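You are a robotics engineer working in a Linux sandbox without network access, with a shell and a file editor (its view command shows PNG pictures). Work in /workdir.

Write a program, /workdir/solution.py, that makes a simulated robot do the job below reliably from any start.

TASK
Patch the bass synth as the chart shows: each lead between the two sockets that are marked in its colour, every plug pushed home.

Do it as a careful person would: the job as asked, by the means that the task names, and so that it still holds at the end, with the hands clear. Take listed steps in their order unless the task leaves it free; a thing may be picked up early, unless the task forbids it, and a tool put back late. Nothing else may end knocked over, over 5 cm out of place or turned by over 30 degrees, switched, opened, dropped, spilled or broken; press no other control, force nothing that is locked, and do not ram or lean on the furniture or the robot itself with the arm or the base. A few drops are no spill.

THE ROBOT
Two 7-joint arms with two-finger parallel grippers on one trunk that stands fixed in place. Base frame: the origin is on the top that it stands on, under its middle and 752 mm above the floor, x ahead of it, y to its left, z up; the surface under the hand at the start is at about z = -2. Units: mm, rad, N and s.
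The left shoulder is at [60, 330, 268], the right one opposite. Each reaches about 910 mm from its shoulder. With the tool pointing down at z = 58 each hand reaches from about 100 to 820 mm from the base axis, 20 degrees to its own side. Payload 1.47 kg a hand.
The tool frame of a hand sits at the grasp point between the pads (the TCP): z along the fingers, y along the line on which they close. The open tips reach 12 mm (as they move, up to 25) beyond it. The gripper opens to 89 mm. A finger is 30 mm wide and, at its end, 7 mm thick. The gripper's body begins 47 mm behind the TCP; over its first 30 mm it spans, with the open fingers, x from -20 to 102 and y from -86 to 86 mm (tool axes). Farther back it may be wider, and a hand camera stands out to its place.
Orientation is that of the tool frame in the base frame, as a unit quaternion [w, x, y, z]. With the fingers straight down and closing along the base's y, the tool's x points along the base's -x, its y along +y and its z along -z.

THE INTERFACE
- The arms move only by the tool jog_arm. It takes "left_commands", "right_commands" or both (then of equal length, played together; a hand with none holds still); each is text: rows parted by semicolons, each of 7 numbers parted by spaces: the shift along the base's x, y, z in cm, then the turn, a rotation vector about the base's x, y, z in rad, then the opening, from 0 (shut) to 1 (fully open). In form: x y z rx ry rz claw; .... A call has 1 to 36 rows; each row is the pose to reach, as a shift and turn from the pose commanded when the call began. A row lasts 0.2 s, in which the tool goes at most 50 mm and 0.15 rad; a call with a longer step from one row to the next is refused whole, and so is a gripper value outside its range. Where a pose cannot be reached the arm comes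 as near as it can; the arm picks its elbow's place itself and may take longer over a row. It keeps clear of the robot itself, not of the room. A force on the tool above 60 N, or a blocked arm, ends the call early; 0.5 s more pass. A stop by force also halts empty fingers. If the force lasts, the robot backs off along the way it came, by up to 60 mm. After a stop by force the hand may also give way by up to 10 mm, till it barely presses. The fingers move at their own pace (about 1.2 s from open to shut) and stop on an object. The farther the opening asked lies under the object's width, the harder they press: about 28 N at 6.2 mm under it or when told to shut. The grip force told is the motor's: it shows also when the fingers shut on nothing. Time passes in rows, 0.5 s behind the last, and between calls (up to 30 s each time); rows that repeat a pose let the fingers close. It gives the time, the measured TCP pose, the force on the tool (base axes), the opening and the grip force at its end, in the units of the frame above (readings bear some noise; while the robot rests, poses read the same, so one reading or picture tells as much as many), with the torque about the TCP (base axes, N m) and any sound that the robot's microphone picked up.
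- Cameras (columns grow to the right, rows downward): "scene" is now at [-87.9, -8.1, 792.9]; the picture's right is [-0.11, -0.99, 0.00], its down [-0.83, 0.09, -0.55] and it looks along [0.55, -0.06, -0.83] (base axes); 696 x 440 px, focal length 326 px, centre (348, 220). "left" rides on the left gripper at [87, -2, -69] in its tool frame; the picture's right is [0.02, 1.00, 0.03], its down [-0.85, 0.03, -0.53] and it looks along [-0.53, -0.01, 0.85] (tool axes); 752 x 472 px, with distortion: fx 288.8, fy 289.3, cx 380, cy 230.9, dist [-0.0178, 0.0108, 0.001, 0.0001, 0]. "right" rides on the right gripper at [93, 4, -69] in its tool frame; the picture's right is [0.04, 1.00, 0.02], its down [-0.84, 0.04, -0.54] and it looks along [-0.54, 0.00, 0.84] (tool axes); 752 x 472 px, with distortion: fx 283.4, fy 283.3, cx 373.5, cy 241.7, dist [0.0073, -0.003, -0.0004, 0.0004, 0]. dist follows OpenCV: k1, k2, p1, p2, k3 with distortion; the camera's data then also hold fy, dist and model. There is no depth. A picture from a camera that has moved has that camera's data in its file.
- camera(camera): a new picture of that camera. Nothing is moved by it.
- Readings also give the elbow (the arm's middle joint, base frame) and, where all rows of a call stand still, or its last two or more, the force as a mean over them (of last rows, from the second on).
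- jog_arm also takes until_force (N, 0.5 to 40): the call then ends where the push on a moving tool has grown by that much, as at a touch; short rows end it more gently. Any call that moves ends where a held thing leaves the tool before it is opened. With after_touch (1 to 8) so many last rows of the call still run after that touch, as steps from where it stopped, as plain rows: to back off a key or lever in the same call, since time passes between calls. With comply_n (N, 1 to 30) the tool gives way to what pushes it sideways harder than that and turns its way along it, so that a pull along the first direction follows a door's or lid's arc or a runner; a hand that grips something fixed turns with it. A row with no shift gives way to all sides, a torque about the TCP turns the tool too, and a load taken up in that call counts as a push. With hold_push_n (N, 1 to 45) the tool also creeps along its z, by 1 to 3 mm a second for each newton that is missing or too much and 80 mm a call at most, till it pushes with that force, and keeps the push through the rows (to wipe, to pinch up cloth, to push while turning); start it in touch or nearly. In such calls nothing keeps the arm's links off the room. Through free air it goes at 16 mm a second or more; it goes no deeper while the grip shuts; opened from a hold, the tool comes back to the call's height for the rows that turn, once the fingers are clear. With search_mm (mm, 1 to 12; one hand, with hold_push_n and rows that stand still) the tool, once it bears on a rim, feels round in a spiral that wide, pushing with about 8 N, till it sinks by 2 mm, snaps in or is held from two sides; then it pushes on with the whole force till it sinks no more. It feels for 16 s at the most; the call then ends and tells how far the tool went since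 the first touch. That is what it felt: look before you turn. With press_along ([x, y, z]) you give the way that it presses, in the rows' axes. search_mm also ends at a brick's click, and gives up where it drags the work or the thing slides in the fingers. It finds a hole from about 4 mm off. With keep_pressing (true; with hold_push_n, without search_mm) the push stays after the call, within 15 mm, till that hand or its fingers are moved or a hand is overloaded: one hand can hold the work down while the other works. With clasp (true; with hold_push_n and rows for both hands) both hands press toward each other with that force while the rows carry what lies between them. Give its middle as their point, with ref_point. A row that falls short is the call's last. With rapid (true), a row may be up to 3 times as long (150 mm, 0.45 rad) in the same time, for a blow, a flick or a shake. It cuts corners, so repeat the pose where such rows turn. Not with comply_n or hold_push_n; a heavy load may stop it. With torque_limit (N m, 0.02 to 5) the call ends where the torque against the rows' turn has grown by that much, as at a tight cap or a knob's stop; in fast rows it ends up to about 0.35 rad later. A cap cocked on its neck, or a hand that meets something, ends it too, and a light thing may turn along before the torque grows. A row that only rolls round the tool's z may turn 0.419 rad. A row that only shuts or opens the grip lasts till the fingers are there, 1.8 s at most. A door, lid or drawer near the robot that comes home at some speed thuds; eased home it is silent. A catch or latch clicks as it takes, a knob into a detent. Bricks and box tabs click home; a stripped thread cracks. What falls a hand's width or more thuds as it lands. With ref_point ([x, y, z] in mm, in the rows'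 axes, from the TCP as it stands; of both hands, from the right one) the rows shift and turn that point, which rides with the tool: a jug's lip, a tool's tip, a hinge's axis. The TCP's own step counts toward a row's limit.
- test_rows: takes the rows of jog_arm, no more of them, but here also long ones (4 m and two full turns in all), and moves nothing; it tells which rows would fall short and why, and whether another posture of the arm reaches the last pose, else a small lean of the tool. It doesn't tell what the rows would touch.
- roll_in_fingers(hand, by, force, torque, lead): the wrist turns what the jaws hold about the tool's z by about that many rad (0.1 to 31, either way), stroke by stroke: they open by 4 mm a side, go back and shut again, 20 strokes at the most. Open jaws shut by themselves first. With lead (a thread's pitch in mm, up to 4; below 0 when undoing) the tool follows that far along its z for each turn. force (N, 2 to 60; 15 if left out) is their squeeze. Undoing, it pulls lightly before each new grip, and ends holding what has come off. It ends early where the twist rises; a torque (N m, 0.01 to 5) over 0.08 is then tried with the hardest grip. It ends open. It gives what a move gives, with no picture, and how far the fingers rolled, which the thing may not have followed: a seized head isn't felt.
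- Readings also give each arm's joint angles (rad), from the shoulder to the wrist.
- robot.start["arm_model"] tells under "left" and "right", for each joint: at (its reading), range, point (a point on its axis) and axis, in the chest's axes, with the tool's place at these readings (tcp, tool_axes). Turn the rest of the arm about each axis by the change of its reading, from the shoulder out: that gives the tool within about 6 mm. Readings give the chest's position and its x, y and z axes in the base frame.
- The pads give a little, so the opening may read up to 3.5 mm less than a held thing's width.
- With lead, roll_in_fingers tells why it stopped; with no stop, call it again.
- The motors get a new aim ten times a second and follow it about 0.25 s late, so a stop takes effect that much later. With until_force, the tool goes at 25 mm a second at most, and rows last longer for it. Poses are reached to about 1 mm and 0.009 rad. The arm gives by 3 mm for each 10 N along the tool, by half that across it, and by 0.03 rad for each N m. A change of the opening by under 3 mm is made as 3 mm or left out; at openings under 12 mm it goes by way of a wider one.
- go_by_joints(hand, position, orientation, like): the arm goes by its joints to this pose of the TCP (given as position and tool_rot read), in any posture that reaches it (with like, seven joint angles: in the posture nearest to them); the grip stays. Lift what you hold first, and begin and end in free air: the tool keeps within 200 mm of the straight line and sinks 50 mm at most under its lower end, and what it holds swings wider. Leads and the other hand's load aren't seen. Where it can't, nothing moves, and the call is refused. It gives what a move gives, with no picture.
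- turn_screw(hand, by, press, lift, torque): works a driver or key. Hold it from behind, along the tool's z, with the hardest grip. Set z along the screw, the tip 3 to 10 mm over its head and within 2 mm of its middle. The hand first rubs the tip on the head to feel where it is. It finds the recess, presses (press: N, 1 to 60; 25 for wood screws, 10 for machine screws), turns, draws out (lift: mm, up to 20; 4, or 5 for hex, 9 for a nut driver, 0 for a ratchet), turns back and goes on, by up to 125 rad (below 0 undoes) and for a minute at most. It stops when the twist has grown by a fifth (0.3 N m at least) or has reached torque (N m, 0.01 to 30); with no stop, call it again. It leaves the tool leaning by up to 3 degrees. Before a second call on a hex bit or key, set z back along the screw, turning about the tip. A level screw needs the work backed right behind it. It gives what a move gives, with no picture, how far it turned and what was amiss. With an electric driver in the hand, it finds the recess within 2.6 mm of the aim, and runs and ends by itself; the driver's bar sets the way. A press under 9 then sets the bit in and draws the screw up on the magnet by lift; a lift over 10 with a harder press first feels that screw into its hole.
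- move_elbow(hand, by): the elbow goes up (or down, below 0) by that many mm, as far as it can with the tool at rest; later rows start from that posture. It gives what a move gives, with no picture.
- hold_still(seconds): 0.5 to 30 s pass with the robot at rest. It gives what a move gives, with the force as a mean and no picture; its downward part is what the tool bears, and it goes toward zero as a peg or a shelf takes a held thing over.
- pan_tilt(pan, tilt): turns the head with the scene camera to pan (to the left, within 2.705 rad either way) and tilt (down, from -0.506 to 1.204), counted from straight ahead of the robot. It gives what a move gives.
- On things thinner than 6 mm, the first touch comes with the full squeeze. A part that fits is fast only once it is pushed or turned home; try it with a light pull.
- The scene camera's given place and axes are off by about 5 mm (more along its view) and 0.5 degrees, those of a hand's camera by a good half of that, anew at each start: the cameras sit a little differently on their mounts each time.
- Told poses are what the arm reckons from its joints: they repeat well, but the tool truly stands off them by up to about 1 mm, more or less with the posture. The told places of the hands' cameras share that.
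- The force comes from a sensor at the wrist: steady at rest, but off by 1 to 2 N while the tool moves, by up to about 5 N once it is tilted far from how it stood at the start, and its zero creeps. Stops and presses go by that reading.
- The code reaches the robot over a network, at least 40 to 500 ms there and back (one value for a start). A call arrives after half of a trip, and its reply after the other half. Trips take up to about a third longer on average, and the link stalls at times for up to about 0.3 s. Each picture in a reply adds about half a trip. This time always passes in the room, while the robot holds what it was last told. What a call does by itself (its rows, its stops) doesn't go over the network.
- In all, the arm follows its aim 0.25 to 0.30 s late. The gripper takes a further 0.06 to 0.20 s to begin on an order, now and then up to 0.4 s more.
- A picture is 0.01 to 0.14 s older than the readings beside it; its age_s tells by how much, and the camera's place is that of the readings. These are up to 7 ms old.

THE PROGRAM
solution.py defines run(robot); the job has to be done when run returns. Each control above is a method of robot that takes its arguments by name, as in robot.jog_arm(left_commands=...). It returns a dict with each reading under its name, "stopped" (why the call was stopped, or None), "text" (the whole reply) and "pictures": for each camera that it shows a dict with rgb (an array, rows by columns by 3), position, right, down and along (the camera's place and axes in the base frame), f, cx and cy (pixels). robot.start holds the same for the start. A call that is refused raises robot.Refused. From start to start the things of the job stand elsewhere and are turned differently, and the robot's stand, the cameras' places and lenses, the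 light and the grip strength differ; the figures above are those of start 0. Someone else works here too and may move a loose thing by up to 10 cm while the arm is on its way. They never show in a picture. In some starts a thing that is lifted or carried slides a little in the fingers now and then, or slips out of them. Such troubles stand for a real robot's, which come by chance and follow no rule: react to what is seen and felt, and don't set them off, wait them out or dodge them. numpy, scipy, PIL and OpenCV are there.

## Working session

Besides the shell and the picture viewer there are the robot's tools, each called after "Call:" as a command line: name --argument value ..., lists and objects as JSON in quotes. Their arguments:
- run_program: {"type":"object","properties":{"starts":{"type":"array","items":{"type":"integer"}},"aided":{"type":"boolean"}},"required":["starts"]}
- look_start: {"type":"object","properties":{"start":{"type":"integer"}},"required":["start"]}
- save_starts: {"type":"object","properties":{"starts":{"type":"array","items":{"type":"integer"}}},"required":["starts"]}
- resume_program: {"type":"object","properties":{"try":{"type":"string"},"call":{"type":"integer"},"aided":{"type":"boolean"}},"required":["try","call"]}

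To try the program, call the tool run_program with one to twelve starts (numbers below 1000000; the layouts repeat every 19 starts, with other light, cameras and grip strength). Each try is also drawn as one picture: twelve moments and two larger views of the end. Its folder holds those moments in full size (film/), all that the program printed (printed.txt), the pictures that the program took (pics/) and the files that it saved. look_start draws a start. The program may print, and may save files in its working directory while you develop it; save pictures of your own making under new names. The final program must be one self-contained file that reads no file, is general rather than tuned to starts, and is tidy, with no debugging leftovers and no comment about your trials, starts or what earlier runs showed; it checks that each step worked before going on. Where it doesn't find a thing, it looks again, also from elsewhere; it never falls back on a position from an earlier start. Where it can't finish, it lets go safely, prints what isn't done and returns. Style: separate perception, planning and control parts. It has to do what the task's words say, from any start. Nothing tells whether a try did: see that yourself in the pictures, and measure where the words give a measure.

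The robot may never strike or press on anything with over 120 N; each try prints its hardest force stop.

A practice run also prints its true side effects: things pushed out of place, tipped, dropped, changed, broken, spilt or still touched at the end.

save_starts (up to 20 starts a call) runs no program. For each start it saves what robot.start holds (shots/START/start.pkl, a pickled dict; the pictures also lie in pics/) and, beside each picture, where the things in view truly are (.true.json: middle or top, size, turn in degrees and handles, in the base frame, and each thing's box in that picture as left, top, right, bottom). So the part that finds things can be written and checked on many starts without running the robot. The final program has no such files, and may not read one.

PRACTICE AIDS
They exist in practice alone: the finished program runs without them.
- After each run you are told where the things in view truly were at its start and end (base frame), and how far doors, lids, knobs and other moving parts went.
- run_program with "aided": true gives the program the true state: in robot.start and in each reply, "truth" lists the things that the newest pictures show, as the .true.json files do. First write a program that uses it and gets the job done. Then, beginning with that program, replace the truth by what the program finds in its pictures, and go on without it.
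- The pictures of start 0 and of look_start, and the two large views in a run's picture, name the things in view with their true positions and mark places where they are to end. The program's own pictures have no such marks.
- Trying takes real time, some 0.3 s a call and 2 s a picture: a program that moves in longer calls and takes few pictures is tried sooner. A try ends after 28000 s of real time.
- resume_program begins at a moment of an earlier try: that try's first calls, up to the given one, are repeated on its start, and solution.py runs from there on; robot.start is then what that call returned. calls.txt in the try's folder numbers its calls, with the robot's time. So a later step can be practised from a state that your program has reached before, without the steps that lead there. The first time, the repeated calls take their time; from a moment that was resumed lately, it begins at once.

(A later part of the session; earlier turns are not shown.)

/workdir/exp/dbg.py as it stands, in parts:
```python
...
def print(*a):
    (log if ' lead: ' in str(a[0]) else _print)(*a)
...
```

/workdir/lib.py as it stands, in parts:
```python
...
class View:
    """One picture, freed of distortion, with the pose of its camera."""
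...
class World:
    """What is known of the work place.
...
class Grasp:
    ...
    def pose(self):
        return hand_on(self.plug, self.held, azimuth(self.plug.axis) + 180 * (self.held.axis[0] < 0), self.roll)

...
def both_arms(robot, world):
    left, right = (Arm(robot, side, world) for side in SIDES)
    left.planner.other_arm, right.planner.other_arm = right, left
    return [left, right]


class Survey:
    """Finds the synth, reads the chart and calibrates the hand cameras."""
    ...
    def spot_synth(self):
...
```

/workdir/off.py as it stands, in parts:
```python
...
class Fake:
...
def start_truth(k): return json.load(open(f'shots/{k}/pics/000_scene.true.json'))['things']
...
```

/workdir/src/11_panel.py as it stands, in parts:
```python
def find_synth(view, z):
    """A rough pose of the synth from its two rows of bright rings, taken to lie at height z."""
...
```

```bash
cd /workdir && cat off.py; ls runs | tail -25; ls shots; cat src/12_chart.py; cat ed.py; cat exp/dbg.py exp/e9.py
```

```text
import pickle,glob,sys,time,subprocess
import os
if not os.environ.get('NOBUILD'): subprocess.run('sh build.sh',shell=True)
from lib import *
from tl import tile
np.set_printoptions(suppress=True, precision=1, linewidth=200)
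def load(f):
    d=pickle.load(open(f,'rb'))
    v=View(d['pic'],d['side'],Pose(*d['tool']),d['width']); v.calibrate(Calibration(d['seat'],d['gains'],d.get('hues',HUES))); v.d=d; v.name=f; v.truth=d['truth']
    return v
def world_of(v):
    d=v.d
    w=World(d['table'],d['synth'] and Synth(*d['synth']),d['chart'] and Chart(Pose(*d['chart'][:2]),*d['chart'][2:]),set(d['filled']))
    return w
def start_of(k): return pickle.load(open(f'shots/{k}/start.pkl','rb'))
class Fake:
    class Refused(Exception): pass
    def __init__(s,k): s.start=start_of(k)
import json
def true_plugs(truth,scale=None):
    out=[]
    for t in truth or []:
        if 'plug' in t['name']:
            s=scale or t['size'][2]/70
            a=heading(t['yaw']-90.) if t.get('tilt',0)>80 else -Z
            out.append((t['name'].split()[0],Plug(np.array(t['centre'])-9*s*a,a),t.get('tilt',0)))
    return out
def start_truth(k): return json.load(open(f'shots/{k}/pics/000_scene.true.json'))['things']
def run_views(d,pat='*'):
    fs=sorted(glob.glob(f'{d}/v*.pkl')); cal={}; w=None
    for f in fs:
        if 'view_' in f: continue
        x=pickle.load(open(f,'rb'))
        cal.setdefault(x['side'],Calibration(x['seat'],x['gains']))
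        if w is None: w=world_of(load(f))
        if len(cal)==2: break
    vs=[load(f) for f in sorted(glob.glob(f'{d}/v{pat}.pkl'))]
    vs=[v for v in vs if v.side in cal]
    for v in vs: v.calibrate(cal[v.side])
    return vs,w
def draw(v,plugs,s=1,col=(255,0,255),im=None):
    im=v.rgb.copy() if im is None else im
    for p in plugs:
        n=unit(np.cross(p.axis,p.centre-v.camera.p))
        P=p.centre+s*np.array([t*p.axis+l*n for t,l in ((14,0),(44,0),(14,0),(14,7),(-14,7),(-26,0),(-14,-7),(14,-7),(14,0))])
        cv2.polylines(im,[(v.pixel(P)*16).round().astype(np.int32)],False,col,1,cv2.LINE_AA,4)
    return im
def crop(im,px,r=40,z=3):
    x,y=np.round(px).astype(int); im=np.pad(im,((r,r),(r,r),(0,0))); x=np.clip(x,0,im.shape[1]-2*r); y=np.clip(y,0,im.shape[0]-2*r)
    return cv2.resize(im[y:y+2*r,x:x+2*r],None,fx=z,fy=z,interpolation=cv2.INTER_CUBIC)
def grey(l): return np.repeat((np.clip(l,0,1)*255).astype(np.uint8)[...,None],3,2)
def worlds():
    import os
    if os.path.exists('v/worlds.pkl'): D=pickle.load(open('v/worlds.pkl','rb'))
    else:
        D={}
        for d in sorted(glob.glob('runs/01[12]_*')):
            f=sorted(glob.glob(d+'/v*_run.pkl'))
            if f:
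                x=pickle.load(open(f[0],'rb')); D[int(d.split('start')[1])]={k:x[k] for k in ('table','synth','chart','filled')}
        pickle.dump(D,open('v/worlds.pkl','wb'))
    class V: pass
    out={}
    for k in sorted(D):
        v=V(); v.d=D[k]; out[k]=world_of(v)
    return out
def fake_arms(k,w):
    arms=both_arms(Fake(k),w)
    for a in arms:
        pose=Pose(np.array([320.,480*a.sign,340]),attitude(0,0))
        q,ok=a.kinematics.solve([pose]*6,np.array(a.kinematics.seeds(pose,(0,))))
        a.q,a.pose=q[ok][0],pose
    return arms
016_start4
016_start5
016_start8
017_start191
017_start192
017_start196
017_start198
017_start199
017_start202
017_start203
017_start204
017_start205
017_start206
017_start207
017_start208
018_start381
018_start386
018_start387
018_start388
018_start389
018_start391
018_start392
018_start393
018_start396
018_start398
0
1
10
11
12
13
14
15
16
17
18
19
2
3
391
396
4
5
6
7
8
9


@dataclass
class Chart:
    """The chart's board (x to its right, y up, z out of its face) and each colour's sockets."""
    frame: Pose
    pitch: float
    patch: dict

    @property
    def drawing(self):
        """Points all over the coloured part."""
        return self.frame.to_base(level_grid(0, 1, 0.1).reshape(-1, 3) * [3.7, 1.25, 0] * self.pitch)

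    def partner(self, socket):
        """The other socket of the same colour."""
        return next(pair[pair.index(socket) - 1] for pair in self.patch.values() if socket in pair)

    def distance(self, points):
        local = self.frame.to_local(points)
        beside = corner_distance(abs(local[..., 0]) - 4.5 * self.pitch, local[..., 1] - 4.7 * self.pitch)
        return corner_distance(beside, abs(local[..., 2] + 2) - 2)


def find_chart_dots(view):
    """The pixels of the chart's 14 socket dots in the order of SOCKETS, from an upright picture."""
    paper = cv2.morphologyEx(cv2.blur(view.white, (3, 3)), cv2.MORPH_CLOSE, np.ones((41, 41), np.uint8))
    ink = (view.white < 0.72 * paper) & (view.open > 0)
    thickness = cv2.distanceTransform(ink.astype(np.uint8), cv2.DIST_L2, cv2.DIST_MASK_PRECISE)
    spokes = heading(np.arange(0, 360, 15))[:, :2]
    dots = []
    for row, col in peaks(cv2.GaussianBlur(thickness, (0, 0), 1), 1.7, 9):
        around = np.array([col, row]) + spokes * (max(thickness[row, col], 5) + 5)
        blank = (read_pixels(view.white, around) > 0.6 * paper[row, col])
        blank &= read_pixels(view.saturation, around) < 0.35
        solid = view.saturation[row, col] > 0.5 and thickness[row, col] > 3.5
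        hole = view.white[row, col] + view.chroma[row, col] < 0.4 * paper[row, col] and thickness[row, col] < 9
        if blank.mean() > 0.6 and paper[row, col] > 70 and (solid or hole):
            dots.append((col, row, solid))
    if len(dots) < 14:
        return None
    dots, solid = np.array(dots, float)[:, :2], np.array(dots)[:, 2] > 0
    tree, rows = cKDTree(dots), set()
    for a, b in itertools.permutations(dots, 2):
        span = b - a
        if span[0] < max(100, 1.2 * abs(span[1])):
            continue
        for depth_ratio in np.geomspace(0.6, 1.66, 15):
            share = np.arange(7) / (np.arange(7) + depth_ratio * np.arange(6, -1, -1))
            miss, nearest = tree.query(a + share[:, None] * span)
            if miss.max() < 5 and solid[nearest].sum() >= 4:
                rows.add(tuple(nearest))
    plan = np.array(SOCKETS, float)[:, ::-1]
    for upper, lower in itertools.permutations(rows, 2):
        grid = dots[list(upper + lower)]
        if not set(upper) & set(lower) and grid[:7, 1].mean() < grid[7:, 1].mean():
            fitted = cv2.perspectiveTransform(plan[None], cv2.findHomography(plan, grid)[0])[0]
            if norm(fitted - grid).max() < 3.5:
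                return fitted
    return None


def read_patch(view, dots):
    """Each colour's pair of sockets, or None if the dots don't pair up."""
    inside = dots[:, None] + 3 * heading(np.arange(0, 360, 45))[:, :2]
    inks = np.stack([read_pixels(view.rgb[..., k], inside).mean(1) for k in range(3)], 1) * view.gains
    hue, saturation, value = cv2.cvtColor(inks[None], cv2.COLOR_RGB2HSV)[0].T
    marked = np.flatnonzero((saturation > 0.4) & (saturation * value > 35))
    names = 2 * list(HUES)
    pairs = {}
    for dot, name in zip(*linear_sum_assignment(wrap(hue[marked, None] - [HUES[n] for n in names]) ** 2)):
        pairs.setdefault(names[name], []).append(marked[dot])
    if not pairs or any(len(pair) != 2 or abs(wrap(np.ptp(hue[pair]))) > 9 for pair in pairs.values()):
        return None
    return {colour: [SOCKETS[k] for k in pair] for colour, pair in pairs.items()}


def read_chart(views):
    """The chart, once two pictures from different places agree on it."""
    seen = [(view, dots, read_patch(view, dots)) for view in views if (dots := find_chart_dots(view)) is not None]
    for (one, dots, patch), (other, other_dots, other_patch) in itertools.combinations(seen, 2):
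        if patch and patch == other_patch and norm(one.camera.p - other.camera.p) > 50:
            points = np.array([triangulate([one, other], pair) for pair in zip(dots, other_dots)])
            design = [[1, col - 3, 0.5 - row] for row, col in SOCKETS]
            origin, right, up = np.linalg.lstsq(design, points, rcond=None)[0]
            out = unit(np.cross(right, up))
            return Chart(Pose(origin, np.c_[unit(right), np.cross(out, unit(right)), out]), norm(right), patch)
    return None
def sub(f,a,b,n=1):
    f='src/'+f; s=open(f).read(); assert a in s,(f,a); open(f,'w').write(s.replace(a,b,n))
def between(f,a,b,new):
    f='src/'+f; s=open(f).read(); i=s.index(a); j=s.index(b,i+1) if b else len(s); open(f,'w').write(s[:i]+new+s[j:])


# ---- development instrumentation (not part of the final program)
import pickle, time, sys, traceback
np.set_printoptions(suppress=True, precision=1, linewidth=200)
LOG = open("log.txt", "w")
_print = print
def log(*a):
    _print(*a, file=LOG, flush=True)
def print(*a):
    (log if ' lead: ' in str(a[0]) else _print)(*a)
CALLS = [0]; LIB = run.__code__.co_firstlineno + 14
class Spy:
    def __init__(s, robot):
        s._r = robot; s.start = robot.start; s.Refused = robot.Refused
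    def __getattr__(s, name):
        def call(**k):
            CALLS[0] += 1
            who = '<'.join([f.name for f in traceback.extract_stack()[-2:-8:-1] if f.name not in ('jog', 'move', 'ease', '_call', '<genexpr>', 'after', 'plug_in', 'wrapped', 'next_step', 'patch', 'run') and f.lineno < LIB][:3])
            how = {a: b for a, b in k.items() if a not in ('left_commands', 'right_commands', 'hand', 'position', 'orientation', 'like', 'press_along')}
            try:
                r = getattr(s._r, name)(**k)
            except s.Refused as e:
                log(f'#{CALLS[0]}', who, 'REFUSED', e, np.array(k.get('position', [])), np.round(k.get('like', []), 2).tolist()); raise
            side = k.get('hand') or next((a[:-9] for a in k if a.endswith('_commands')), 'right'); oth = 'left' if side == 'right' else 'right'
            Spy.time = r.get('time_s', getattr(Spy, 'time', 0))
            if name != 'camera':
                extra = [l.replace("; the commanded pose now lies on the row's line, as far along as the tool got", '').replace('the force on the tool changed by as much as was asked', 'FORCE')[:170] for l in r['text'].split('\n') if not l.startswith(('left_', 'right_', 'chest', 'head', 'time_s', 'left joints', 'right joints', 'truth', 'stops so far'))]
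                q = np.array(r[side + '_joint angles'])
                log(f'#{CALLS[0]}', r['time_s'], side[0], who, r[side + '_position'], 'F', r[side + '_force'], 'w', r[side + '_gripper_width'], *(('q', q) if 'travel' in who else ()), *(('M', r[side + '_moment']) if 'rise' in who or 'sink' in who or r['stopped'] else ()), *(('other', r[oth + '_position'], r[oth + '_force']) if oth + '_commands' in k or norm(np.array(r[oth + '_force'])) > 2.5 else ()),
                    'dq %.2f' % abs(q - k['like']).max() if 'like' in k else '', how or '', extra or '')
            else:
                Spy.last = r
            return r
        return call
_look = Arm.look
def look(self):
    v = _look(self); w = self.planner.world
    who = [f.name for f in traceback.extract_stack()[:-1] if f.name[0] != '<'][-1]
    v.name = f'v{CALLS[0]:04d}_{who}'
    pickle.dump(dict(pic=Spy.last['pictures'][self.side], side=self.side, tool=(self.pose.p, self.pose.R), width=self.width, seat=self.calibration.seat, gains=self.calibration.gains, hues=self.calibration.hues,
                     synth=w.synth and (w.synth.origin, w.synth.yaw, w.synth.scale), table=w.table, filled=set(w.filled), time=Spy.time, q=self.q, held=self.held and (self.held.centre, self.held.axis),
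                     chart=w.chart and (w.chart.frame.p, w.chart.frame.R, w.chart.pitch, w.chart.patch), truth=Spy.last.get('truth')), open(v.name + '.pkl', 'wb'))
    log('   pic', v.name, Spy.time)
    return v
Arm.look = look
def show(x):
    if isinstance(x, Plug): return 'Plug(%s %s q%.2f)' % (x.centre, np.round(x.axis, 2).tolist(), x.quality)
    if isinstance(x, Synth): return 'Synth(%s %.1f)' % (x.origin, x.yaw)
    if isinstance(x, Grasp): return 'Grasp(%s lean %.0f roll %d)' % (show(x.plug), np.degrees(np.arctan2(x.held.axis[2], x.held.axis[0])), x.roll)
    if isinstance(x, Course): return 'Course(cost %.1f %s q %s z %s)' % (x.cost, show(x.detail), x.first, x.poses[0].R[:, 2])
    if isinstance(x, (list, tuple)): return '[' + ' '.join(map(show, x)) + ']' if len(x) < 5 else f'<{len(x)}>'
    if isinstance(x, (float, np.floating)): return '%.2f' % x
    if isinstance(x, (View, Pose)) or callable(x): return ''
    if isinstance(x, Arm): return x.side
    return str(x)
def trace(cls, name, args=False):
    f = getattr(cls, name, None)
    if f is None: return
    def wrapped(self, *a, **k):
        try: r = f(self, *a, **k)
        except Setback as e:
            log('   !!', name, e)
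            if name == 'next_step': scene(self.arms[0].robot, 'setback')
            raise
        if name != 'next_step': log('   >', name, *(map(show, a) if args else ()), '=', show(r))
        return r
    setattr(cls, name, wrapped)
for n in ('lying', 'again', 'hanging'): trace(PlugFinder, n, n == 'hanging')
_shifted = PlugFinder.shifted
def shifted(self, plug, d, sp):
    r = _shifted(self, plug, d, sp); log('   > shifted', np.array(d) @ (r.centre - plug.centre), 'q%.2f' % r.quality); return r
PlugFinder.shifted = shifted
trace(PanelPrint, 'locate'); trace(Arm, 'travel'); trace(Handling, 'gap_under', True); trace(Lead, 'next_step')
_patch = Lead.patch
def patch(self):
    log('=====', self.colour); return _patch(self)
Lead.patch = patch
def scene(robot, tag):
    r = robot.camera(camera='scene'); cv2.imwrite(f'v{CALLS[0]:04d}_{tag}_scene.png', np.array(r['pictures']['scene']['rgb'], np.uint8)[..., ::-1])
_ease = Arm.ease
def ease(self, *a, **k):
    ok = _ease(self, *a, **k)
    if not ok:
        text = self.text
        for a in (self, self.other):
            if not a.parked: a.look()
        scene(self.robot, 'ease'); self.text = text
    return ok
Arm.ease = ease
_run = run
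def run(robot):
    t = time.time()
    try: _run(Spy(robot))
    except Exception: log(traceback.format_exc()); print(traceback.format_exc()[-400:])
    print('real %.0f s, cpu %.0f s, %d MB' % (time.time() - t, time.process_time(), __import__('resource').getrusage(0).ru_maxrss // 1024))
Lead.SETBACKS=6
_p7=Lead.patch
def after(self):
    if getattr(self,'once',0): return
    self.once=1
    _p7(self)
    scene(self.arms[0].robot,'after')
Lead.patch=after
```

```bash
cd /workdir && cat src/50_hand.py
```

```text
class Handling:
    """The single steps with the plugs of one lead.  Each checks its own result and raises Setback if it failed.

    `tried` are grasps that failed; `misses` counts the tries of each arm with the plug it holds, and the pushes
    at each socket; `snapped` are the sockets whose plugs were heard to snap in.
    """

    LOOSE_GRIP = 8.0
    SHOULDER = 23.0
    TAPS = 20

    def __init__(self, world, panel, colour):
        self.world, self.panel, self.colour = world, panel, colour
        self.barrel = 2 * BARREL_RADIUS * world.scale
        self.tried, self.misses, self.snapped = [], Counter(), set()

    def finder(self, *views, gripped=False):
        return PlugFinder(views, self.colour, self.world, gripped)

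    def follow_synth(self, *views):
        """Find the synth anew in the pictures; true if it shows."""
        synth, match = self.panel.locate(views, self.world.synth)
        if match > 0.6:
            self.world.synth = synth
        return match > 0.6

    def check_synth(self, arm, view):
        """Make sure that the synth still stands where the hand is heading; if it doesn't show, step back and look."""
        before = self.world.synth.point(SOCKET_VU)
        if self.follow_synth(view):
            if norm(self.world.synth.point(SOCKET_VU) - before).max() < 15:
                return
        else:
            for _ in range(2):
                pose = arm.pose
                arm.ease(Pose(pose.p + 25 * (behind(pose) + Z), turn(pose.R[:, 1], 18) @ pose.R), escorted=True)
                if self.follow_synth(arm.look()):
                    break
        raise Setback("the synth has moved")

    def close_on(self, arm, held):
        """Shut the fingers and note how the plug sits in them."""
        self.pinch(arm)
        arm.held = Plug(held.centre * [1, 0, 1], unit(held.axis * [1, 0, 1]))
        self.misses[arm] = 0

    def pinch(self, arm):
        arm.grip(0)
        if abs(arm.width - self.barrel) > 2.2:
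            self.let_go(arm)
            raise Setback("the fingers did not close on the plug alone")

    def let_go(self, arm):
        arm.held = None
        arm.grip(max(arm.width, self.barrel) + self.LOOSE_GRIP)

    def check_seat(self, arm, view):
        """See whether the plug has slid along its axis in the fingers."""
        plug = arm.held.to_base(arm.pose)
        seen = self.finder(view, gripped=True).shifted(plug, [plug.axis, arm.pose.R[:, 1]], [12, 3])
        if seen.quality > 0.7:
            arm.held = seen.to_local(arm.pose)

    def pick_up(self, arm, courses):
        arm.grip(56)
        course = arm.travel(courses)
        grasp = course.detail
        self.tried.append(grasp.pose)
        if not arm.ease(course.poses[1]):
            raise Setback("something is in the way above the plug")
        view = arm.look()
        plug = self.finder(view).again(grasp.plug)
        if plug.quality < 0.62 or norm(plug.centre - grasp.plug.centre) > 10:
            raise Setback("the plug is not where it was seen")
        grasp = replace(grasp, plug=plug)
        arm.grip(finger_room([view], plug)[0])
        if arm.move(grasp.pose.shifted(15 * grasp.away), step=8):
            if not arm.move(grasp.pose.shifted(-5 * grasp.away), step=1.2, until_force=3):
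                arm.move(arm.pose.shifted(0.8 * grasp.away))
        self.close_on(arm, plug.to_local(arm.pose))
        self.tried.pop()
        arm.ease(arm.pose.shifted(15 * grasp.away), course.poses[0])

    def set_down(self, arm):
        """Lay the lead on the table so that the plug in hand can be taken up anew."""
        arm.other.park()
        above, down = arm.travel(arm.planner.set_downs(arm.held, arm.pose)).poses
        if not arm.ease(down) and arm.pose.p[2] > down.p[2] + 40:
            arm.ease(above)
            raise Setback("the lead could not be laid down")
        self.let_go(arm)
        self.world.loose[self.colour] = down.p[None]
        arm.ease(arm.pose.shifted(60 * Z))

    def dangle(self, arm, spot):
        """Lift the lead by the plug in hand until its other plug hangs at the spot."""
        course = arm.travel(arm.planner.dangles(arm.held, arm.pose, spot, self.misses[arm] - 1))
        self.world.loose.pop(self.colour, None)
        if not arm.ease(course.poses[1]):
            raise Setback("the lead could not be carried over the synth")

    def hand_over(self, holder, socket):
        """The holder lets the lead's free plug hang, and the other hand takes it out of the air."""
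        catcher = holder.other
        spot = catching_spot(self.world.synth, socket, catcher.sign, self.misses[holder])
        self.misses[holder] += 1
        catcher.park()
        self.dangle(holder, spot)
        self.world.hanging = spot
        try:
            catcher.grip(FULL_OPENING)
            poses = catcher.travel(catcher.planner.catches(spot, socket)).poses
            for held in CATCH_SEATS:
                if self.catch(catcher, self.watch(catcher, poses[:2], spot), held, azimuth(behind(poses[2]))):
                    self.check_seat(holder, holder.look())
                    return
                catcher.move(catcher.pose.shifted(50 * behind(catcher.pose)), poses[0], opening=FULL_OPENING)
            raise Setback("the hanging plug could not be caught")
        finally:
            if not catcher.held:
                catcher.park()
            self.world.hanging = None

    def watch(self, arm, viewpoints, spot):
        """The hanging plug, once it is seen to be at rest."""
        view, last = arm.look(), Plug(spot, -Z)
        for k in range(1, 14):
            arm.move(viewpoints[k % 2])
            earlier, view = view, arm.look()
            plug = self.finder(earlier, view).hanging(spot)
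            if min(plug.quality, last.quality) > 0.7 and norm(plug.centre - last.centre) < 2 + k / 4:
                return plug
            last = plug
        raise Setback("no plug hangs under the hand")

    def catch(self, arm, plug, held, facing):
        """Close the fingers on a hanging plug; true if it then sits well in them."""
        arm.move(hand_on(plug, held, facing).shifted(45 * heading(facing)), opening=50)
        for _ in range(3):
            arm.move(hand_on(plug, held, facing), step=8, rest=3)
            plug = self.finder(arm.look()).ranged(plug)
            if plug.quality < 0.7:
                return False
            if norm(plug.to_local(arm.pose).centre - held.centre) < 5:
                break
        with suppress(Setback):
            self.close_on(arm, plug.to_local(arm.pose))
            plug = self.finder(arm.look(), gripped=True).ranged(arm.held.to_base(arm.pose))
            if plug.quality > 0.7:
                arm.held = plug.to_local(arm.pose)
            if norm(arm.held.centre - held.centre) < 9 and depth_of(arm.held) > 3:
                return True
        self.let_go(arm)
        return False

    def hand_back(self, catcher):
        """With a plug in each hand: let the lower one hang from the other hand again."""
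        holder, height = catcher.other, self.world.synth.origin[2] + 270 - catcher.pose.p[2]
        catcher.ease(catcher.pose.shifted(max(height, 0) * Z), escorted=True)
        above = catcher.pose.p + 0.92 * CORD * self.world.scale * Z - 70 * behind(catcher.pose)
        holder.ease(Pose(above, holder.pose.R))
        self.let_go(catcher)
        catcher.ease(catcher.pose.shifted(90 * behind(catcher.pose) + 40 * Z), opening=FULL_OPENING)

    def insert(self, arm, socket):
        """Feel the plug in hand into the socket, as far as it goes lightly, and let it stand there."""
        world = self.world
        self.misses[arm] += 1
        facing = self.bring_over(arm, socket)
        view = arm.look()
        self.check_seat(arm, view)
        self.check_synth(arm, view)
        standing = hand_on(world.synth.upright(socket, DETENT), arm.held, facing)
        touching = standing.shifted((PIN * world.scale - DETENT) * Z)
        if not arm.ease(way_to(standing)[1], touching.shifted(8 * Z), escorted=True):
            raise Setback("something is in the way above the socket")
        self.feel_for_hole(arm, touching)
        if not self.sink(arm, world.synth.socket(socket), standing.p[2] + 1):
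            arm.press(touching.p[2] + 5, 12, 6)
            raise Setback("the plug jams")
        world.filled.add(socket)
        self.misses[arm.other] = self.misses[socket] = 0
        self.snapped.discard(socket)
        if arm.snapped:
            self.snapped.add(socket)
        arm.jog(arm.pose)
        self.let_go(arm)
        return facing

    def bring_over(self, arm, socket):
        """Carry the plug in hand to above its socket; gives the way that the hand faces there."""
        other, tether = arm.other, self.world.tether(socket)
        if not other.held:
            other.park()
        courses = arm.planner.insertions(arm.held, socket)
        if other.held and courses:
            tether = arm.pose.p, CORD
            best = min(courses, key=lambda course: Planner.effort(course, [arm.q, course.first], tether))
            path = np.array([pose.p for pose in [arm.pose] + best.poses])
            other.travel(other.planner.escorts(other.held, other.pose, path, best.detail, self.misses[arm] - 1), tether)
        elif arm.held.to_base(arm.pose).axis[2] > -0.8:
            with suppress(Setback):
                arm.travel(arm.planner.crossings(arm.held, arm.pose, socket), tether)
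        return arm.travel(courses, tether, escorted=True).detail

    def feel_for_hole(self, arm, touching):
        """Tap the pin on the panel until it sinks."""
        axes, misses, surface = np.array([behind(touching), touching.R[:, 1], -Z]), np.zeros((0, 3)), 1.0
        for _ in range(self.TAPS):
            arm.move(touching.shifted(np.r_[likely_hole(misses), surface - 4] @ axes), step=4, rest=2)
            arm.tare()
            if arm.press(touching.p[2] - surface - 4, 3.5, 2):
                return
            misses = np.vstack([misses, axes @ (arm.pose.p - touching.p)])
            surface = min(np.median(misses[:, 2]), 1)
            arm.jog(arm.pose.shifted(max(misses[-1, 2] - surface + 3, 3) * Z), step=4)
        raise Setback("the plug did not find its hole")

    @staticmethod
    def sink(arm, mouth, height):
        """Press a pin that has found its hole down to about that height; where it jams, swing it as it is urged."""
        for _ in range(6):
            if arm.press(height, 15, 4) or arm.pose.p[2] < height + 3:
                break
            across, urge = arm.pose.R[:, 1], arm.moment + np.cross(arm.pose.p - mouth, arm.force) / 1000
            swing = turn(across, 2.5 * np.sign(urge @ across))
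            arm.jog(Pose(arm.aim.p + (swing - np.eye(3)) @ (arm.pose.p - mouth), swing @ arm.aim.R))
        return arm.snapped or arm.pose.p[2] < height + 7

    def abandon(self, arm, socket):
        """Bring a plug that won't go in down to the panel and leave it there."""
        down = arm.travel(arm.planner.insertions(CATCH_SEAT, socket), self.world.tether(socket)).poses
        arm.ease(down[1], down[2].shifted(25 * Z + 15 * behind(down[2])))
        self.let_go(arm)
        self.back_out(arm)

    def gap_under(self, view, socket, quality=0.55):
        """How far the plug in the socket stands above home; infinite if it doesn't show that well."""
        plug = self.finder(view).shifted(self.world.synth.upright(socket, 9), [Z, view.camera.R[:, 0]], [13, 3])
        return plug.centre[2] - self.world.synth.upright(socket, 0).centre[2] if plug.quality > quality else np.inf

    def reach_round(self, arm, socket):
        """Bring the open fingers round a standing plug from its side, under its arching cord."""
        arm.rise()
        arm.grip(FULL_OPENING)
        facing = arm.travel(arm.planner.reaches(socket)).detail
        self.check_synth(arm, arm.look())
        arm.grip(self.barrel + self.LOOSE_GRIP + 2)
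        held = arm.planner.push_seat(arm.q, socket, facing)
        around = hand_on(self.world.synth.upright(socket, DETENT), held, facing)
        if not (arm.ease(around.shifted(20 * behind(around))) and arm.move(around, step=3, until_force=6)):
            raise Setback("something is in the way of the plug")
        return facing

    def take_hold(self, arm, socket, facing):
        """With the open fingers round a standing plug: grip it squarely; gives the gap under it."""
        synth, held = self.world.synth, arm.planner.push_seat(arm.q, socket, facing)
        arm.move(hand_on(synth.upright(socket, DETENT), held, facing), step=4)
        seen = self.gap_under(arm.look(), socket)
        gap = seen if np.isfinite(seen) else DETENT * (socket not in self.snapped)
        if abs(gap - DETENT) > 2.5:
            arm.move(hand_on(synth.upright(socket, gap), held, facing), step=4)
        arm.tare()
        arm.grip(0)
        if np.isinf(seen) and arm.width < 6:
            self.world.vacate(socket)
        self.pinch(arm)
        return gap

    def push_home(self, arm, socket, facing):
        """With the open fingers round a standing plug: push it straight down until it snaps in.

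        If it doesn't, the barrel may have slid in the fingers; they then push on its shoulder.
        """
        self.misses[socket] += 1
        for on_shoulder in (False, True):
            gap = self.take_hold(arm, socket, facing)
            if on_shoulder:
                self.let_go(arm)
                arm.move(arm.pose.shifted(self.SHOULDER * Z), step=5)
                arm.grip(0)
            try:
                arm.press(arm.pose.p[2] - gap - 3 - 5 * on_shoulder, 50 if on_shoulder else 32, 3.5)
                if arm.snapped:
                    self.snapped.add(socket)
                    arm.press(arm.pose.p[2] - 3, 19, 3.5)
            finally:
                arm.jog(arm.pose, step=8, rest=1)
                self.let_go(arm)
            if socket in self.snapped or on_shoulder and self.gap_under(arm.look(), socket, 0.93) < 1.3:
                self.world.home.add(socket)
                self.misses[socket] = 0
                return
        raise Setback("the plug is not home yet")

    def pull_out(self, arm, socket):
        """Take a plug out of its socket again, while the other hand holds the synth down."""
        helper = arm.other
        helper.park()
        gap = self.take_hold(arm, socket, self.reach_round(arm, socket))
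        held = self.world.synth.upright(socket, gap).to_local(arm.pose)
        try:
            helper.grip(0)
            down = helper.travel(helper.planner.hold_downs(socket)).poses[1]
            if not helper.ease(down.shifted(10 * Z)):
                raise Setback("something is in the way above the panel")
            helper.tare()
            helper.press(down.p[2] - 20, 30, 3)
            free = arm.press(arm.pose.p[2] + DETENT + 10 - gap, 45, 3.5)
        except Setback:
            free = False
        helper.jog(helper.pose.shifted(10 * Z), step=6)
        if free:
            self.close_on(arm, held)
            self.world.vacate(socket)
        else:
            arm.jog(arm.pose, step=8)
            self.let_go(arm)
        helper.rise(-helper.pose.R[:, 2])
        helper.park()
        if not (free and arm.ease(arm.pose.shifted(160 * Z))):
            raise Setback("the plug could not be pulled out")

    def back_out(self, arm):
        """Draw the open fingers off a plug and up out of the cords."""
        arm.ease(arm.pose.shifted(20 * behind(arm.pose) + 8 * Z))
        arm.rise(-arm.pose.R[:, 2])
```

```bash
cd /workdir && cat runs/018_start396/log.txt | cut -c1-260; cat src/21_plan.py
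```

```text
#1 2.1 l swing<travel<park [319.5, 280.2, 340.2] F [0.0, 0.0, -0.2] w 88.8 q [ 0.2 -0.7 -0.   2.3 -0.   1.5 -1.9] dq 0.01  
   > travel = Course(cost -0.9 None q [ 0.2 -0.7  0.   2.3  0.   1.5 -1.9] z [ 0.  0. -1.])
   !! travel the right arm found no way
   !! travel the right arm found no way
   !! travel the right arm found no way
   !! travel the right arm found no way
   !! travel the right arm found no way
#2 4.0 r swing<travel<park [320.3, -279.7, 339.3] F [0.1, -0.5, -0.3] w 88.8 q [ 0.2 -0.7 -0.   2.3 -0.   1.5 -1.9] dq 0.02  
   > travel = Course(cost -0.9 None q [ 0.2 -0.7  0.   2.3  0.   1.5 -1.9] z [ 0.  0. -1.])


def seat(lean, depth):
    """A plug in the tool's frame, its pin `lean` degrees from x toward z and its axis `depth` within the fingers."""
    cos, sin = np.cos(np.radians(lean)), np.sin(np.radians(lean))
    axis, inward = np.array([cos, 0, sin]), np.array([sin, 0, -cos]) * np.sign(cos)
    corner = np.array([-FINGER_HALF * np.sign(round(inward[0], 3)), 0, fingertip(0)])
    return Plug(corner + depth * inward + 1.5 * axis, axis)


def hand_on(plug, held, facing, roll=0.0):
    """The tool's pose in which the plug sits as `held`, with the camera's side toward `facing`."""
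    across = turn(plug.axis, roll) @ heading(facing - 90)
    across = unit(across - (across @ plug.axis) * plug.axis)
    R = np.c_[plug.axis, across, np.cross(plug.axis, across)] @ np.c_[held.axis, Y, np.cross(held.axis, Y)].T
    return Pose(plug.centre - R @ held.centre, R)


def depth_of(held):
    """How far the fingers reach past the axis of a plug that points out of them."""
    return np.cross(held.centre - [-FINGER_HALF, 0, fingertip(0)], Y) @ held.axis


def can_insert(held):
    """Whether a plug so held can be stood upright in a socket with the hand clear of the panel."""
    return held.axis[0] > 0 and held.axis[2] > 0.79 and 0 < depth_of(held) < 22


def behind(pose):
    """The level direction toward the camera's side of the hand."""
    return heading(azimuth(pose.R[:, 0]))


def way_to(standing, swivel=0.0):
    """The poses from which a plug is brought down to where it stands in its socket."""
    return [standing.shifted(160 * Z + 60 * behind(standing)).swivelled(swivel), standing.shifted(85 * Z)]


def catching_spot(synth, socket, sign, misses):
    """Where a plug for that socket is caught: above all cords, and after misses more to the catcher's side."""
    x, y, z = synth.socket(socket)
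    return np.array([np.clip(x - 60, 480, 530), sign * np.clip(sign * y, -20 + 45 * misses, 90), z + 245])


def likely_hole(misses):
    """Where to try a pin next, toward the camera and across; each miss has these two and how deep the pin got.

    A picture tells the distance least well; a plug farther from the camera also hangs lower, and beside its hole
    the pin sinks a little into the rim.
    """
    places = level_grid(np.zeros(3), 18, 0.5)[..., :2]
    apart = norm(places[..., None, :] - misses[:, :2])
    misfit = misses[:, 2] - 1.5 * ramp(apart, 3.3, 2) + 0.23 * places[..., :1]
    shared = misfit.sum(-1) / max(len(misses), 1)
    odds = np.prod((0.01 + ramp(apart, 0.7, 2.2)) / (1 + ((misfit - shared[..., None]) / 0.5) ** 2), -1)
    odds /= (1 + (shared / 1.2) ** 2) ** 2 * (1 + norm((places - [-2, 0]) / [4.5, 1.6]) ** 2) ** 2.5
    return places.reshape(-1, 2)[ndimage.gaussian_filter(odds, 2).argmax()]


PICK_SEAT, CATCH_SEAT, PUSH_SEAT = seat(60, 6), seat(56, 12), seat(70, 13)
# Each of these leaves more room than the one before between the hand's back and the cord of a hanging plug.
CATCH_SEATS = [CATCH_SEAT, seat(54, 10), seat(52.5, 8)]


@dataclass
class Grasp:
    """A way to take a lying plug."""
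    plug: Plug
    held: Plug
    roll: float

    @property
    def pose(self):
        return hand_on(self.plug, self.held, azimuth(self.plug.axis) + 180 * (self.held.axis[0] < 0), self.roll)

    @property
    def away(self):
        """The direction in which the hand leaves the plug, square to it."""
        return self.pose.R @ np.cross(Y, self.held.axis) * np.sign(self.held.axis[0])


class PlugPlanner(Planner):
    """The courses by which an arm can do each step with a plug."""

    def grasps(self, plugs, views, tried):
        """From high above down onto one of the lying plugs; poses like those tried before are avoided."""
        world, options = self.world, []
        for plug in plugs:
            flat = plug.axis[2] == 0
            clutter = finger_room(views, plug)[1]
            for lean, roll in itertools.product((60, 56, 30, 0, -30, 150, 180, 210),
                                                (0, 8, -8) if flat else range(-160, 181, 20)):
                grasp = Grasp(plug, seat(lean, BARREL_RADIUS * world.scale - 0.7 if flat else 7), roll)
                pose = grasp.pose
                hover = pose.shifted(45 * grasp.away)
                if pose.R[2, 2] > -0.3 or min(world.room(pose.shifted(3 * Z)), world.room(hover)) < 4.5:
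                    continue
                cost = 4 * (not can_insert(grasp.held)) + 0.3 * (lean == 56) + (14 if flat else 2) * abs(pose.R[2, 1])
                cost += 14 * clutter + 8 * max(0.85 - plug.quality, 0)
                cost += sum(1 + 3 * (norm(rotvec(old.R @ pose.R.T)) < 0.3)
                            for old in tried if norm(old.p - pose.p) < 25)
                options.append(([world.clear_of_cords(hover.shifted(80 * Z)), hover, pose], cost, grasp))
        return self.courses(sorted(options, key=lambda option: option[1])[:30])

    def dangles(self, held, pose, spot, misses):
        """Up from the pose with the plug in hand, and across until the lead's other plug hangs at the spot."""
        options, best_facing = [], (60, 110, 25)[misses % 3]
        for facing, tilt, flip in itertools.product(range(-30, 121, 30), (45, 60, 75, 90), (0, 1)):
            R = attitude(-self.sign * facing + 180 * flip, -tilt if flip else tilt)
            pin = R @ held.axis
            bend = np.arccos(np.clip(pin[2], -1, 1)) / (np.pi / 2)
            if bend > 1.2:
                continue
            hang = 75 * bend * heading(azimuth(pin)) + (CORD + BARREL + 2 * SLEEVE - 37 * bend ** 2) * Z
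            end = Pose(spot + self.world.scale * hang - R @ held.centre, R)
            for share in (1, 0.75, 0.5):
                hoisted = end.shifted(share * (pose.p - end.p) * [1, 1, 0])
                options.append(([hoisted, end], 2 * (1 - share) + abs(facing - best_facing) / 45, None))
        upright = hand_on(Plug(spot, -Z), CATCH_SEAT, self.world.synth.yaw + 180 + 20 * self.sign)
        courses = self.courses(options)
        for later in sorted(self.courses([([upright], 0, None)]), key=lambda course: course.cost)[:1]:
            for course in courses:
                course.cost += max(joint_distance(course.last, later.last) - 2, 0)
        return courses

    def _at_socket(self, held, socket, way_in, margin=2.0, asides=range(-90, 61, 6)):
        """Through the poses `way_in(pose, swivel)` to the pose in which the plug stands in the socket.

        The hand may be swivelled while it is high up, where its wrist would else be at the end of its range.
        """
        synth, options = self.world.synth, []
        for aside in asides:
            facing = synth.yaw + 180 + self.sign * aside
            pose = hand_on(synth.upright(socket, DETENT), held, facing)
            pushed = hand_on(synth.upright(socket, 0), PUSH_SEAT, facing)
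            room = min(self.world.room(pose, socket), self.world.room(pushed, socket))
            for swivel in (0, 20, 40) if room > margin else ():
                cost = abs(aside) / 25 + 2 * ramp(room, 7, 2) + swivel / 30
                options.append((way_in(pose, self.sign * swivel) + [pose], cost, facing))
        return self.courses(options)

    def catches(self, spot, socket):
        """Past two viewpoints to a plug that hangs at the spot, and on with it to the socket."""
        def way_in(pose, swivel):
            turned, catch = (hand_on(Plug(spot, -Z), CATCH_SEAT, azimuth(behind(pose)) + swivel - self.sign * aside)
                             for aside in (15, 0))
            views = [view.shifted(110 * behind(view) + 70 * Z + self.sign * aside * view.R[:, 1])
                     for view, aside in ((turned, 40), (catch, -30))]
            return views + [catch] + way_to(pose, swivel)

        return self._at_socket(CATCH_SEAT, socket, way_in, margin=3.5, asides=range(-42, 31, 6))

    def insertions(self, held, socket):
        """Down to the socket, best with the hand turned away from where the cord arches."""
        synth, partner = self.world.synth, self.world.chart.partner(socket)
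        courses = self._at_socket(held, socket, way_to)
        if partner in self.world.filled:
            arch = azimuth(synth.socket(partner) - synth.socket(socket))
            for course in courses:
                course.cost += 4 * ramp(abs(wrap(course.detail - arch)), 85, 40)
        return courses

    def push_seat(self, q, socket, facing):
        """The most upright grip in which the arm, from that posture, gets the plug home without stretching."""
        seats = [seat(lean, 13) for lean in (70, 66, 62, 59)]
        poses = [hand_on(self.world.synth.upright(socket, 0), held, facing) for held in seats]
        q, reached = self.kinematics.solve(poses, np.tile(q, (len(seats), 1)), 10, relax=False)
        room = np.array([self.world.room(pose, socket) for pose in poses])
        cost = ~reached + ramp(q[:, 3], 1, 0.6) + ramp(self.arm_clearance(q)[0], 15, -15) + ramp(room, 2, -2)
        return seats[np.argmin(cost + 0.1 * np.arange(len(seats)))]

    def crossings(self, held, pose, socket):
        """Past the front of the lead's other plug to its far side: that way round, the cord is not twisted."""
        other = self.world.synth.socket(self.world.chart.partner(socket))
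        attitudes = (pose.R, attitude(-60 * self.sign, 45), attitude(-80 * self.sign, 30))
        return self.courses([([Pose(other + [ahead, -self.sign * past, 290] - R @ held.centre, R)], -past / 50, None)
                             for ahead, past, R in itertools.product((100, 140), (20, 60), attitudes)])

    def reaches(self, socket):
        """With empty fingers to the plug that stands in the socket, from its side."""
        def way_in(pose, swivel):
            return [self.world.clear_of_cords(pose.shifted(20 * behind(pose)).swivelled(swivel), -pose.R[:, 2])]

        return self._at_socket(seat(64, 13), socket, way_in)

    def escorts(self, held, pose, twin_path, facing, misses):
        """Beside the other hand on its way, so that the cord leads away from that hand with little slack."""
        options, apart = [], (0.85 - 0.08 * misses) * CORD * self.world.scale
        for rank, (ahead, aside) in enumerate(((0.7, 0.4), (0.7, 0.8), (0.45, 0.5), (0.4, 0.9))):
            offset = turn(Z, facing + 180) @ unit([ahead, self.sign * aside, 1]) * apart
            for share in (0, 0.4, 1):
                R = pose.toward(Pose(pose.p, attitude(-40 * self.sign, 65)), share).R
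                poses = [Pose(place + offset - R @ held.centre, R) for place in twin_path]
                options.append((poses, share + 0.5 * rank, None))
        return self.courses(options)

    def hold_downs(self, socket):
        """Down with shut fingers onto the panel, beside the hand that pulls a plug out of the socket."""
        world, options = self.world, []
        u = SOCKET_VU[SOCKETS.index(socket), 1]
        for apart, facing, tilt in itertools.product((105, 125, 145, 180), (30, 60, 90, 120), (-10, -20, -30)):
            R = attitude(world.synth.yaw + self.sign * facing, tilt)
            place = world.synth.point([-66, u + self.sign * apart], 3)
            pose = Pose(place - fingertip(0) * R[:, 2], R)
            if world.synth.outside(place) < -10 and world.room(pose.shifted(5 * Z)) > 3:
                options.append(([world.clear_of_cords(pose, -R[:, 2]), pose], apart / 50 + tilt / 20, None))
        return self.courses(options)

    def resting_places(self):
        """Ways for a plug to lie on the table, clear of the other leads, from which this arm can take it up well."""
        world, options = self.world, []
        taken = cKDTree(np.vstack([world.synth.origin, *world.loose.values()]))
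        for v, u, yaw in itertools.product((-190, -130, -70), (240, 300, 360, 420), range(0, 360, 45)):
            centre = world.synth.point([v, self.sign * u], BARREL_RADIUS - CASE_HEIGHT)
            poses = [Grasp(Plug(centre, heading(yaw + off)), PICK_SEAT, 0).pose for off in (-20, 20, 0)]
            if min(world.distance(pose.to_base(HAND_OUTLINE)).min() for pose in poses) > 25:
                free = taken.query(centre + np.outer([-30, 0, 35], heading(yaw)))[0].min()
                options.append((poses, 4 * ramp(free, 40, 5), Plug(centre, heading(yaw))))
        return self.courses(options)

    def set_downs(self, held, pose):
        """Down with the plug in hand to a resting place, pin first, so that the cord trails behind it."""
        now, options = held.to_base(pose), []
        for place in self.resting_places():
            plug = place.detail
            cost = place.cost + norm((plug.centre - now.centre)[:2]) / 250 + 0.5 * norm(plug.axis - now.axis)
            way = np.clip(now.centre[2] - plug.centre[2], 110, 300) * (Z - 0.5 * plug.axis)
            for rise in (3, 20, 45):
                end = Grasp(plug, held, 0).pose.shifted(rise * Z)
                if self.world.room(end) > 6:
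                    options.append(([self.world.clear_of_cords(end.shifted(way)), end], cost + rise / 15, None))
                    break
        return self.courses(sorted(options, key=lambda option: option[1])[:40])
```

```bash
cd /workdir && cat > dg4.py <<'E'
from off import *
k=int(sys.argv[1])
w=World(table=0.0); F=Fake(k); arms=both_arms(F,w)
s=Survey(F,arms,w); w.synth=s.spot_synth(); print(w.synth)
print([ (t['name'],t['centre'],t['yaw']) for t in start_truth(k) if 'synth' in t['name'] or 'chart' in t['name']])
for a in arms: print(a.side,a.pose.p,a.q)
for side in ('left','right','scene'):
    arm=[a for a in arms if a.side==side]
    v=View(F.start['pictures'][side],side,arm[0].pose) if arm else View(F.start['pictures'][side])
    print(side,find_synth(v,62))
E
python3 dg4.py 396; python3 dg4.py 16; sed -n 1,75p src/11_panel.py
```

```text
Synth(origin=array([ 518.3, -145.9,   62. ]), yaw=np.float64(174.82979884128065), scale=np.float64(0.9155713254945588))
[]
left [388.3 -44.8 283.7] [ 0.5  0.1  0.4  1.8 -0.   1.3 -2.3]
right [ 263.7 -289.6  279.8] [ 0.9 -1.1 -0.4  2.6 -0.4  1.6 -2.4]
left Synth(origin=array([ 518.3, -145.9,   62. ]), yaw=np.float64(174.82979884128065), scale=np.float64(0.9155713254945588))
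right None
scene Synth(origin=array([ 520.4, -144.7,   62. ]), yaw=np.float64(-4.952969723146171), scale=np.float64(0.9294848535051423))
Synth(origin=array([ 520.8, -140.9,   62. ]), yaw=np.float64(-5.244078394667793), scale=np.float64(0.8950993589544806))
[]
left [462.5  18.6 265.3] [ 0.5  0.1  0.2  1.8 -0.   1.2 -2.5]
right [ 273.9 -280.   277.3] [ 1.  -1.1 -0.4  2.6 -0.4  1.6 -2.4]
left Synth(origin=array([ 520.8, -140.9,   62. ]), yaw=np.float64(-5.244078394667793), scale=np.float64(0.8950993589544806))
right None
scene Synth(origin=array([ 524.5, -150.1,   62. ]), yaw=np.float64(-5.703001252272374), scale=np.float64(0.9444868475094548))


def find_synth(view, z):
    """A rough pose of the synth from its two rows of bright rings, taken to lie at height z."""
    step = 1.5
    grid = level_grid(np.array([500.0, 0.0, z]), 480, step)
    white = view.sample(view.white, grid)
    radius = step * np.hypot(*np.mgrid[-10:11, -10:11])
    disc, rim = (cv2.filter2D(white, -1, k / k.sum()) for k in (radius < 8.5, abs(radius - 13) < 1.5))
    response = (disc - rim) / (disc + rim + 30)
    response *= cv2.erode(view.sample(view.open, grid), np.ones((9, 9), np.uint8))
    spots = grid[tuple(peaks(response, 0.12, 8)[:80].T)][:, :2]
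    if len(spots) < 12:
        return None

    def sample(layer, points):
        return read_pixels(layer, (points[..., 1::-1] - grid[0, 0, 1::-1]) / step)

    tree, best, best_score = cKDTree(spots), None, 0.0
    rings = SOCKET_VU @ [1, 1j]
    for a, b in itertools.permutations(spots @ [1, 1j], 2):
        factor = (b - a) / (rings[3] - rings[0])
        if not 0.82 < abs(factor) < 1.2:
            continue
        for first in range(4):
            guess = a + (rings - rings[first]) * factor
            miss, nearest = tree.query(np.c_[guess.real, guess.imag])
            hit = miss < 5
            if hit.sum() < 11 or not (hit[[0, 7]].any() and hit[[6, 13]].any()):
                continue
            slope, offset = np.polyfit(rings[hit], spots[nearest[hit]] @ [1, 1j], 1)
            synth = Synth(np.array([offset.real, offset.imag, z]), np.angle(slope, deg=True), abs(slope))
            rear = np.median(sample(white, synth.point([[-135, u] for u in range(-120, 121, 10)])))
            knobs = sample(disc, view.at_height(view.pixel(synth.point(KNOB_VU, 12)), z))
            score = sample(response, synth.point(SOCKET_VU)).sum()
            if score > best_score and np.median(knobs) > 1.8 * rear:
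                best, best_score = synth, score
    return best


def measure_rings(view, synth):
    """The pixels of the middles of those socket rings that show whole, by socket index."""
    spokes = heading(np.arange(0, 360, 10))
    radii = synth.scale * np.arange(6.0, 12.6, 0.1)
    found = {}
    for index, centre in enumerate(synth.point(SOCKET_VU)):
        near = level_grid(centre, 9, 1.0).reshape(-1, 1, 3)
        inner, outer = (view.sample(view.white, near + r * synth.scale * spokes).mean(1) for r in (7, 11.5))
        centre = near[np.argmax(inner - outer), 0]
        for _ in range(3):
            points = centre + spokes[:, None] * radii[:, None]
            fall = -ndimage.gaussian_filter1d(view.sample(view.white, points), 5, axis=1, order=1, mode="nearest")
            edge = radii[fall.argmax(1)]
            design = np.c_[spokes[:, :2], np.ones(len(spokes))]
            fit = np.linalg.lstsq(design, edge, rcond=None)[0]
            centre = centre + [fit[0], fit[1], 0]
        is_round = np.std(edge - design @ fit) < 0.35 and abs(fit[2] / synth.scale - RING_RADIUS) < 1
        if is_round and view.sample(view.open, points).min() > 0.5:
            found[index] = view.pixel(centre)
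    return found


def fit_survey(views, synth):
    """Solve for the synth's pose and scale together with the hand cameras' seats."""
    calibrations = {side: Calibration() for side in SIDES}
    spread = np.array([3.0, 3.0, 3.0, 0.3, 0.3, 0.3])
    for _ in range(2):
        seen = [(view, rings) for view in views if len(rings := measure_rings(view, synth)) >= 6]
        if any(sum(view.side == side for view, _ in seen) < 3 for side in SIDES):
            raise Setback("the sockets did not show in enough pictures")

        def errors(x):
            points = Synth(x[:3], x[3], x[4]).point(SOCKET_VU)
            seats = dict(zip(SIDES, x[5:17].reshape(2, 6)))
            parts = [seat / spread for seat in seats.values()] + [x[17:] / 0.4]
```

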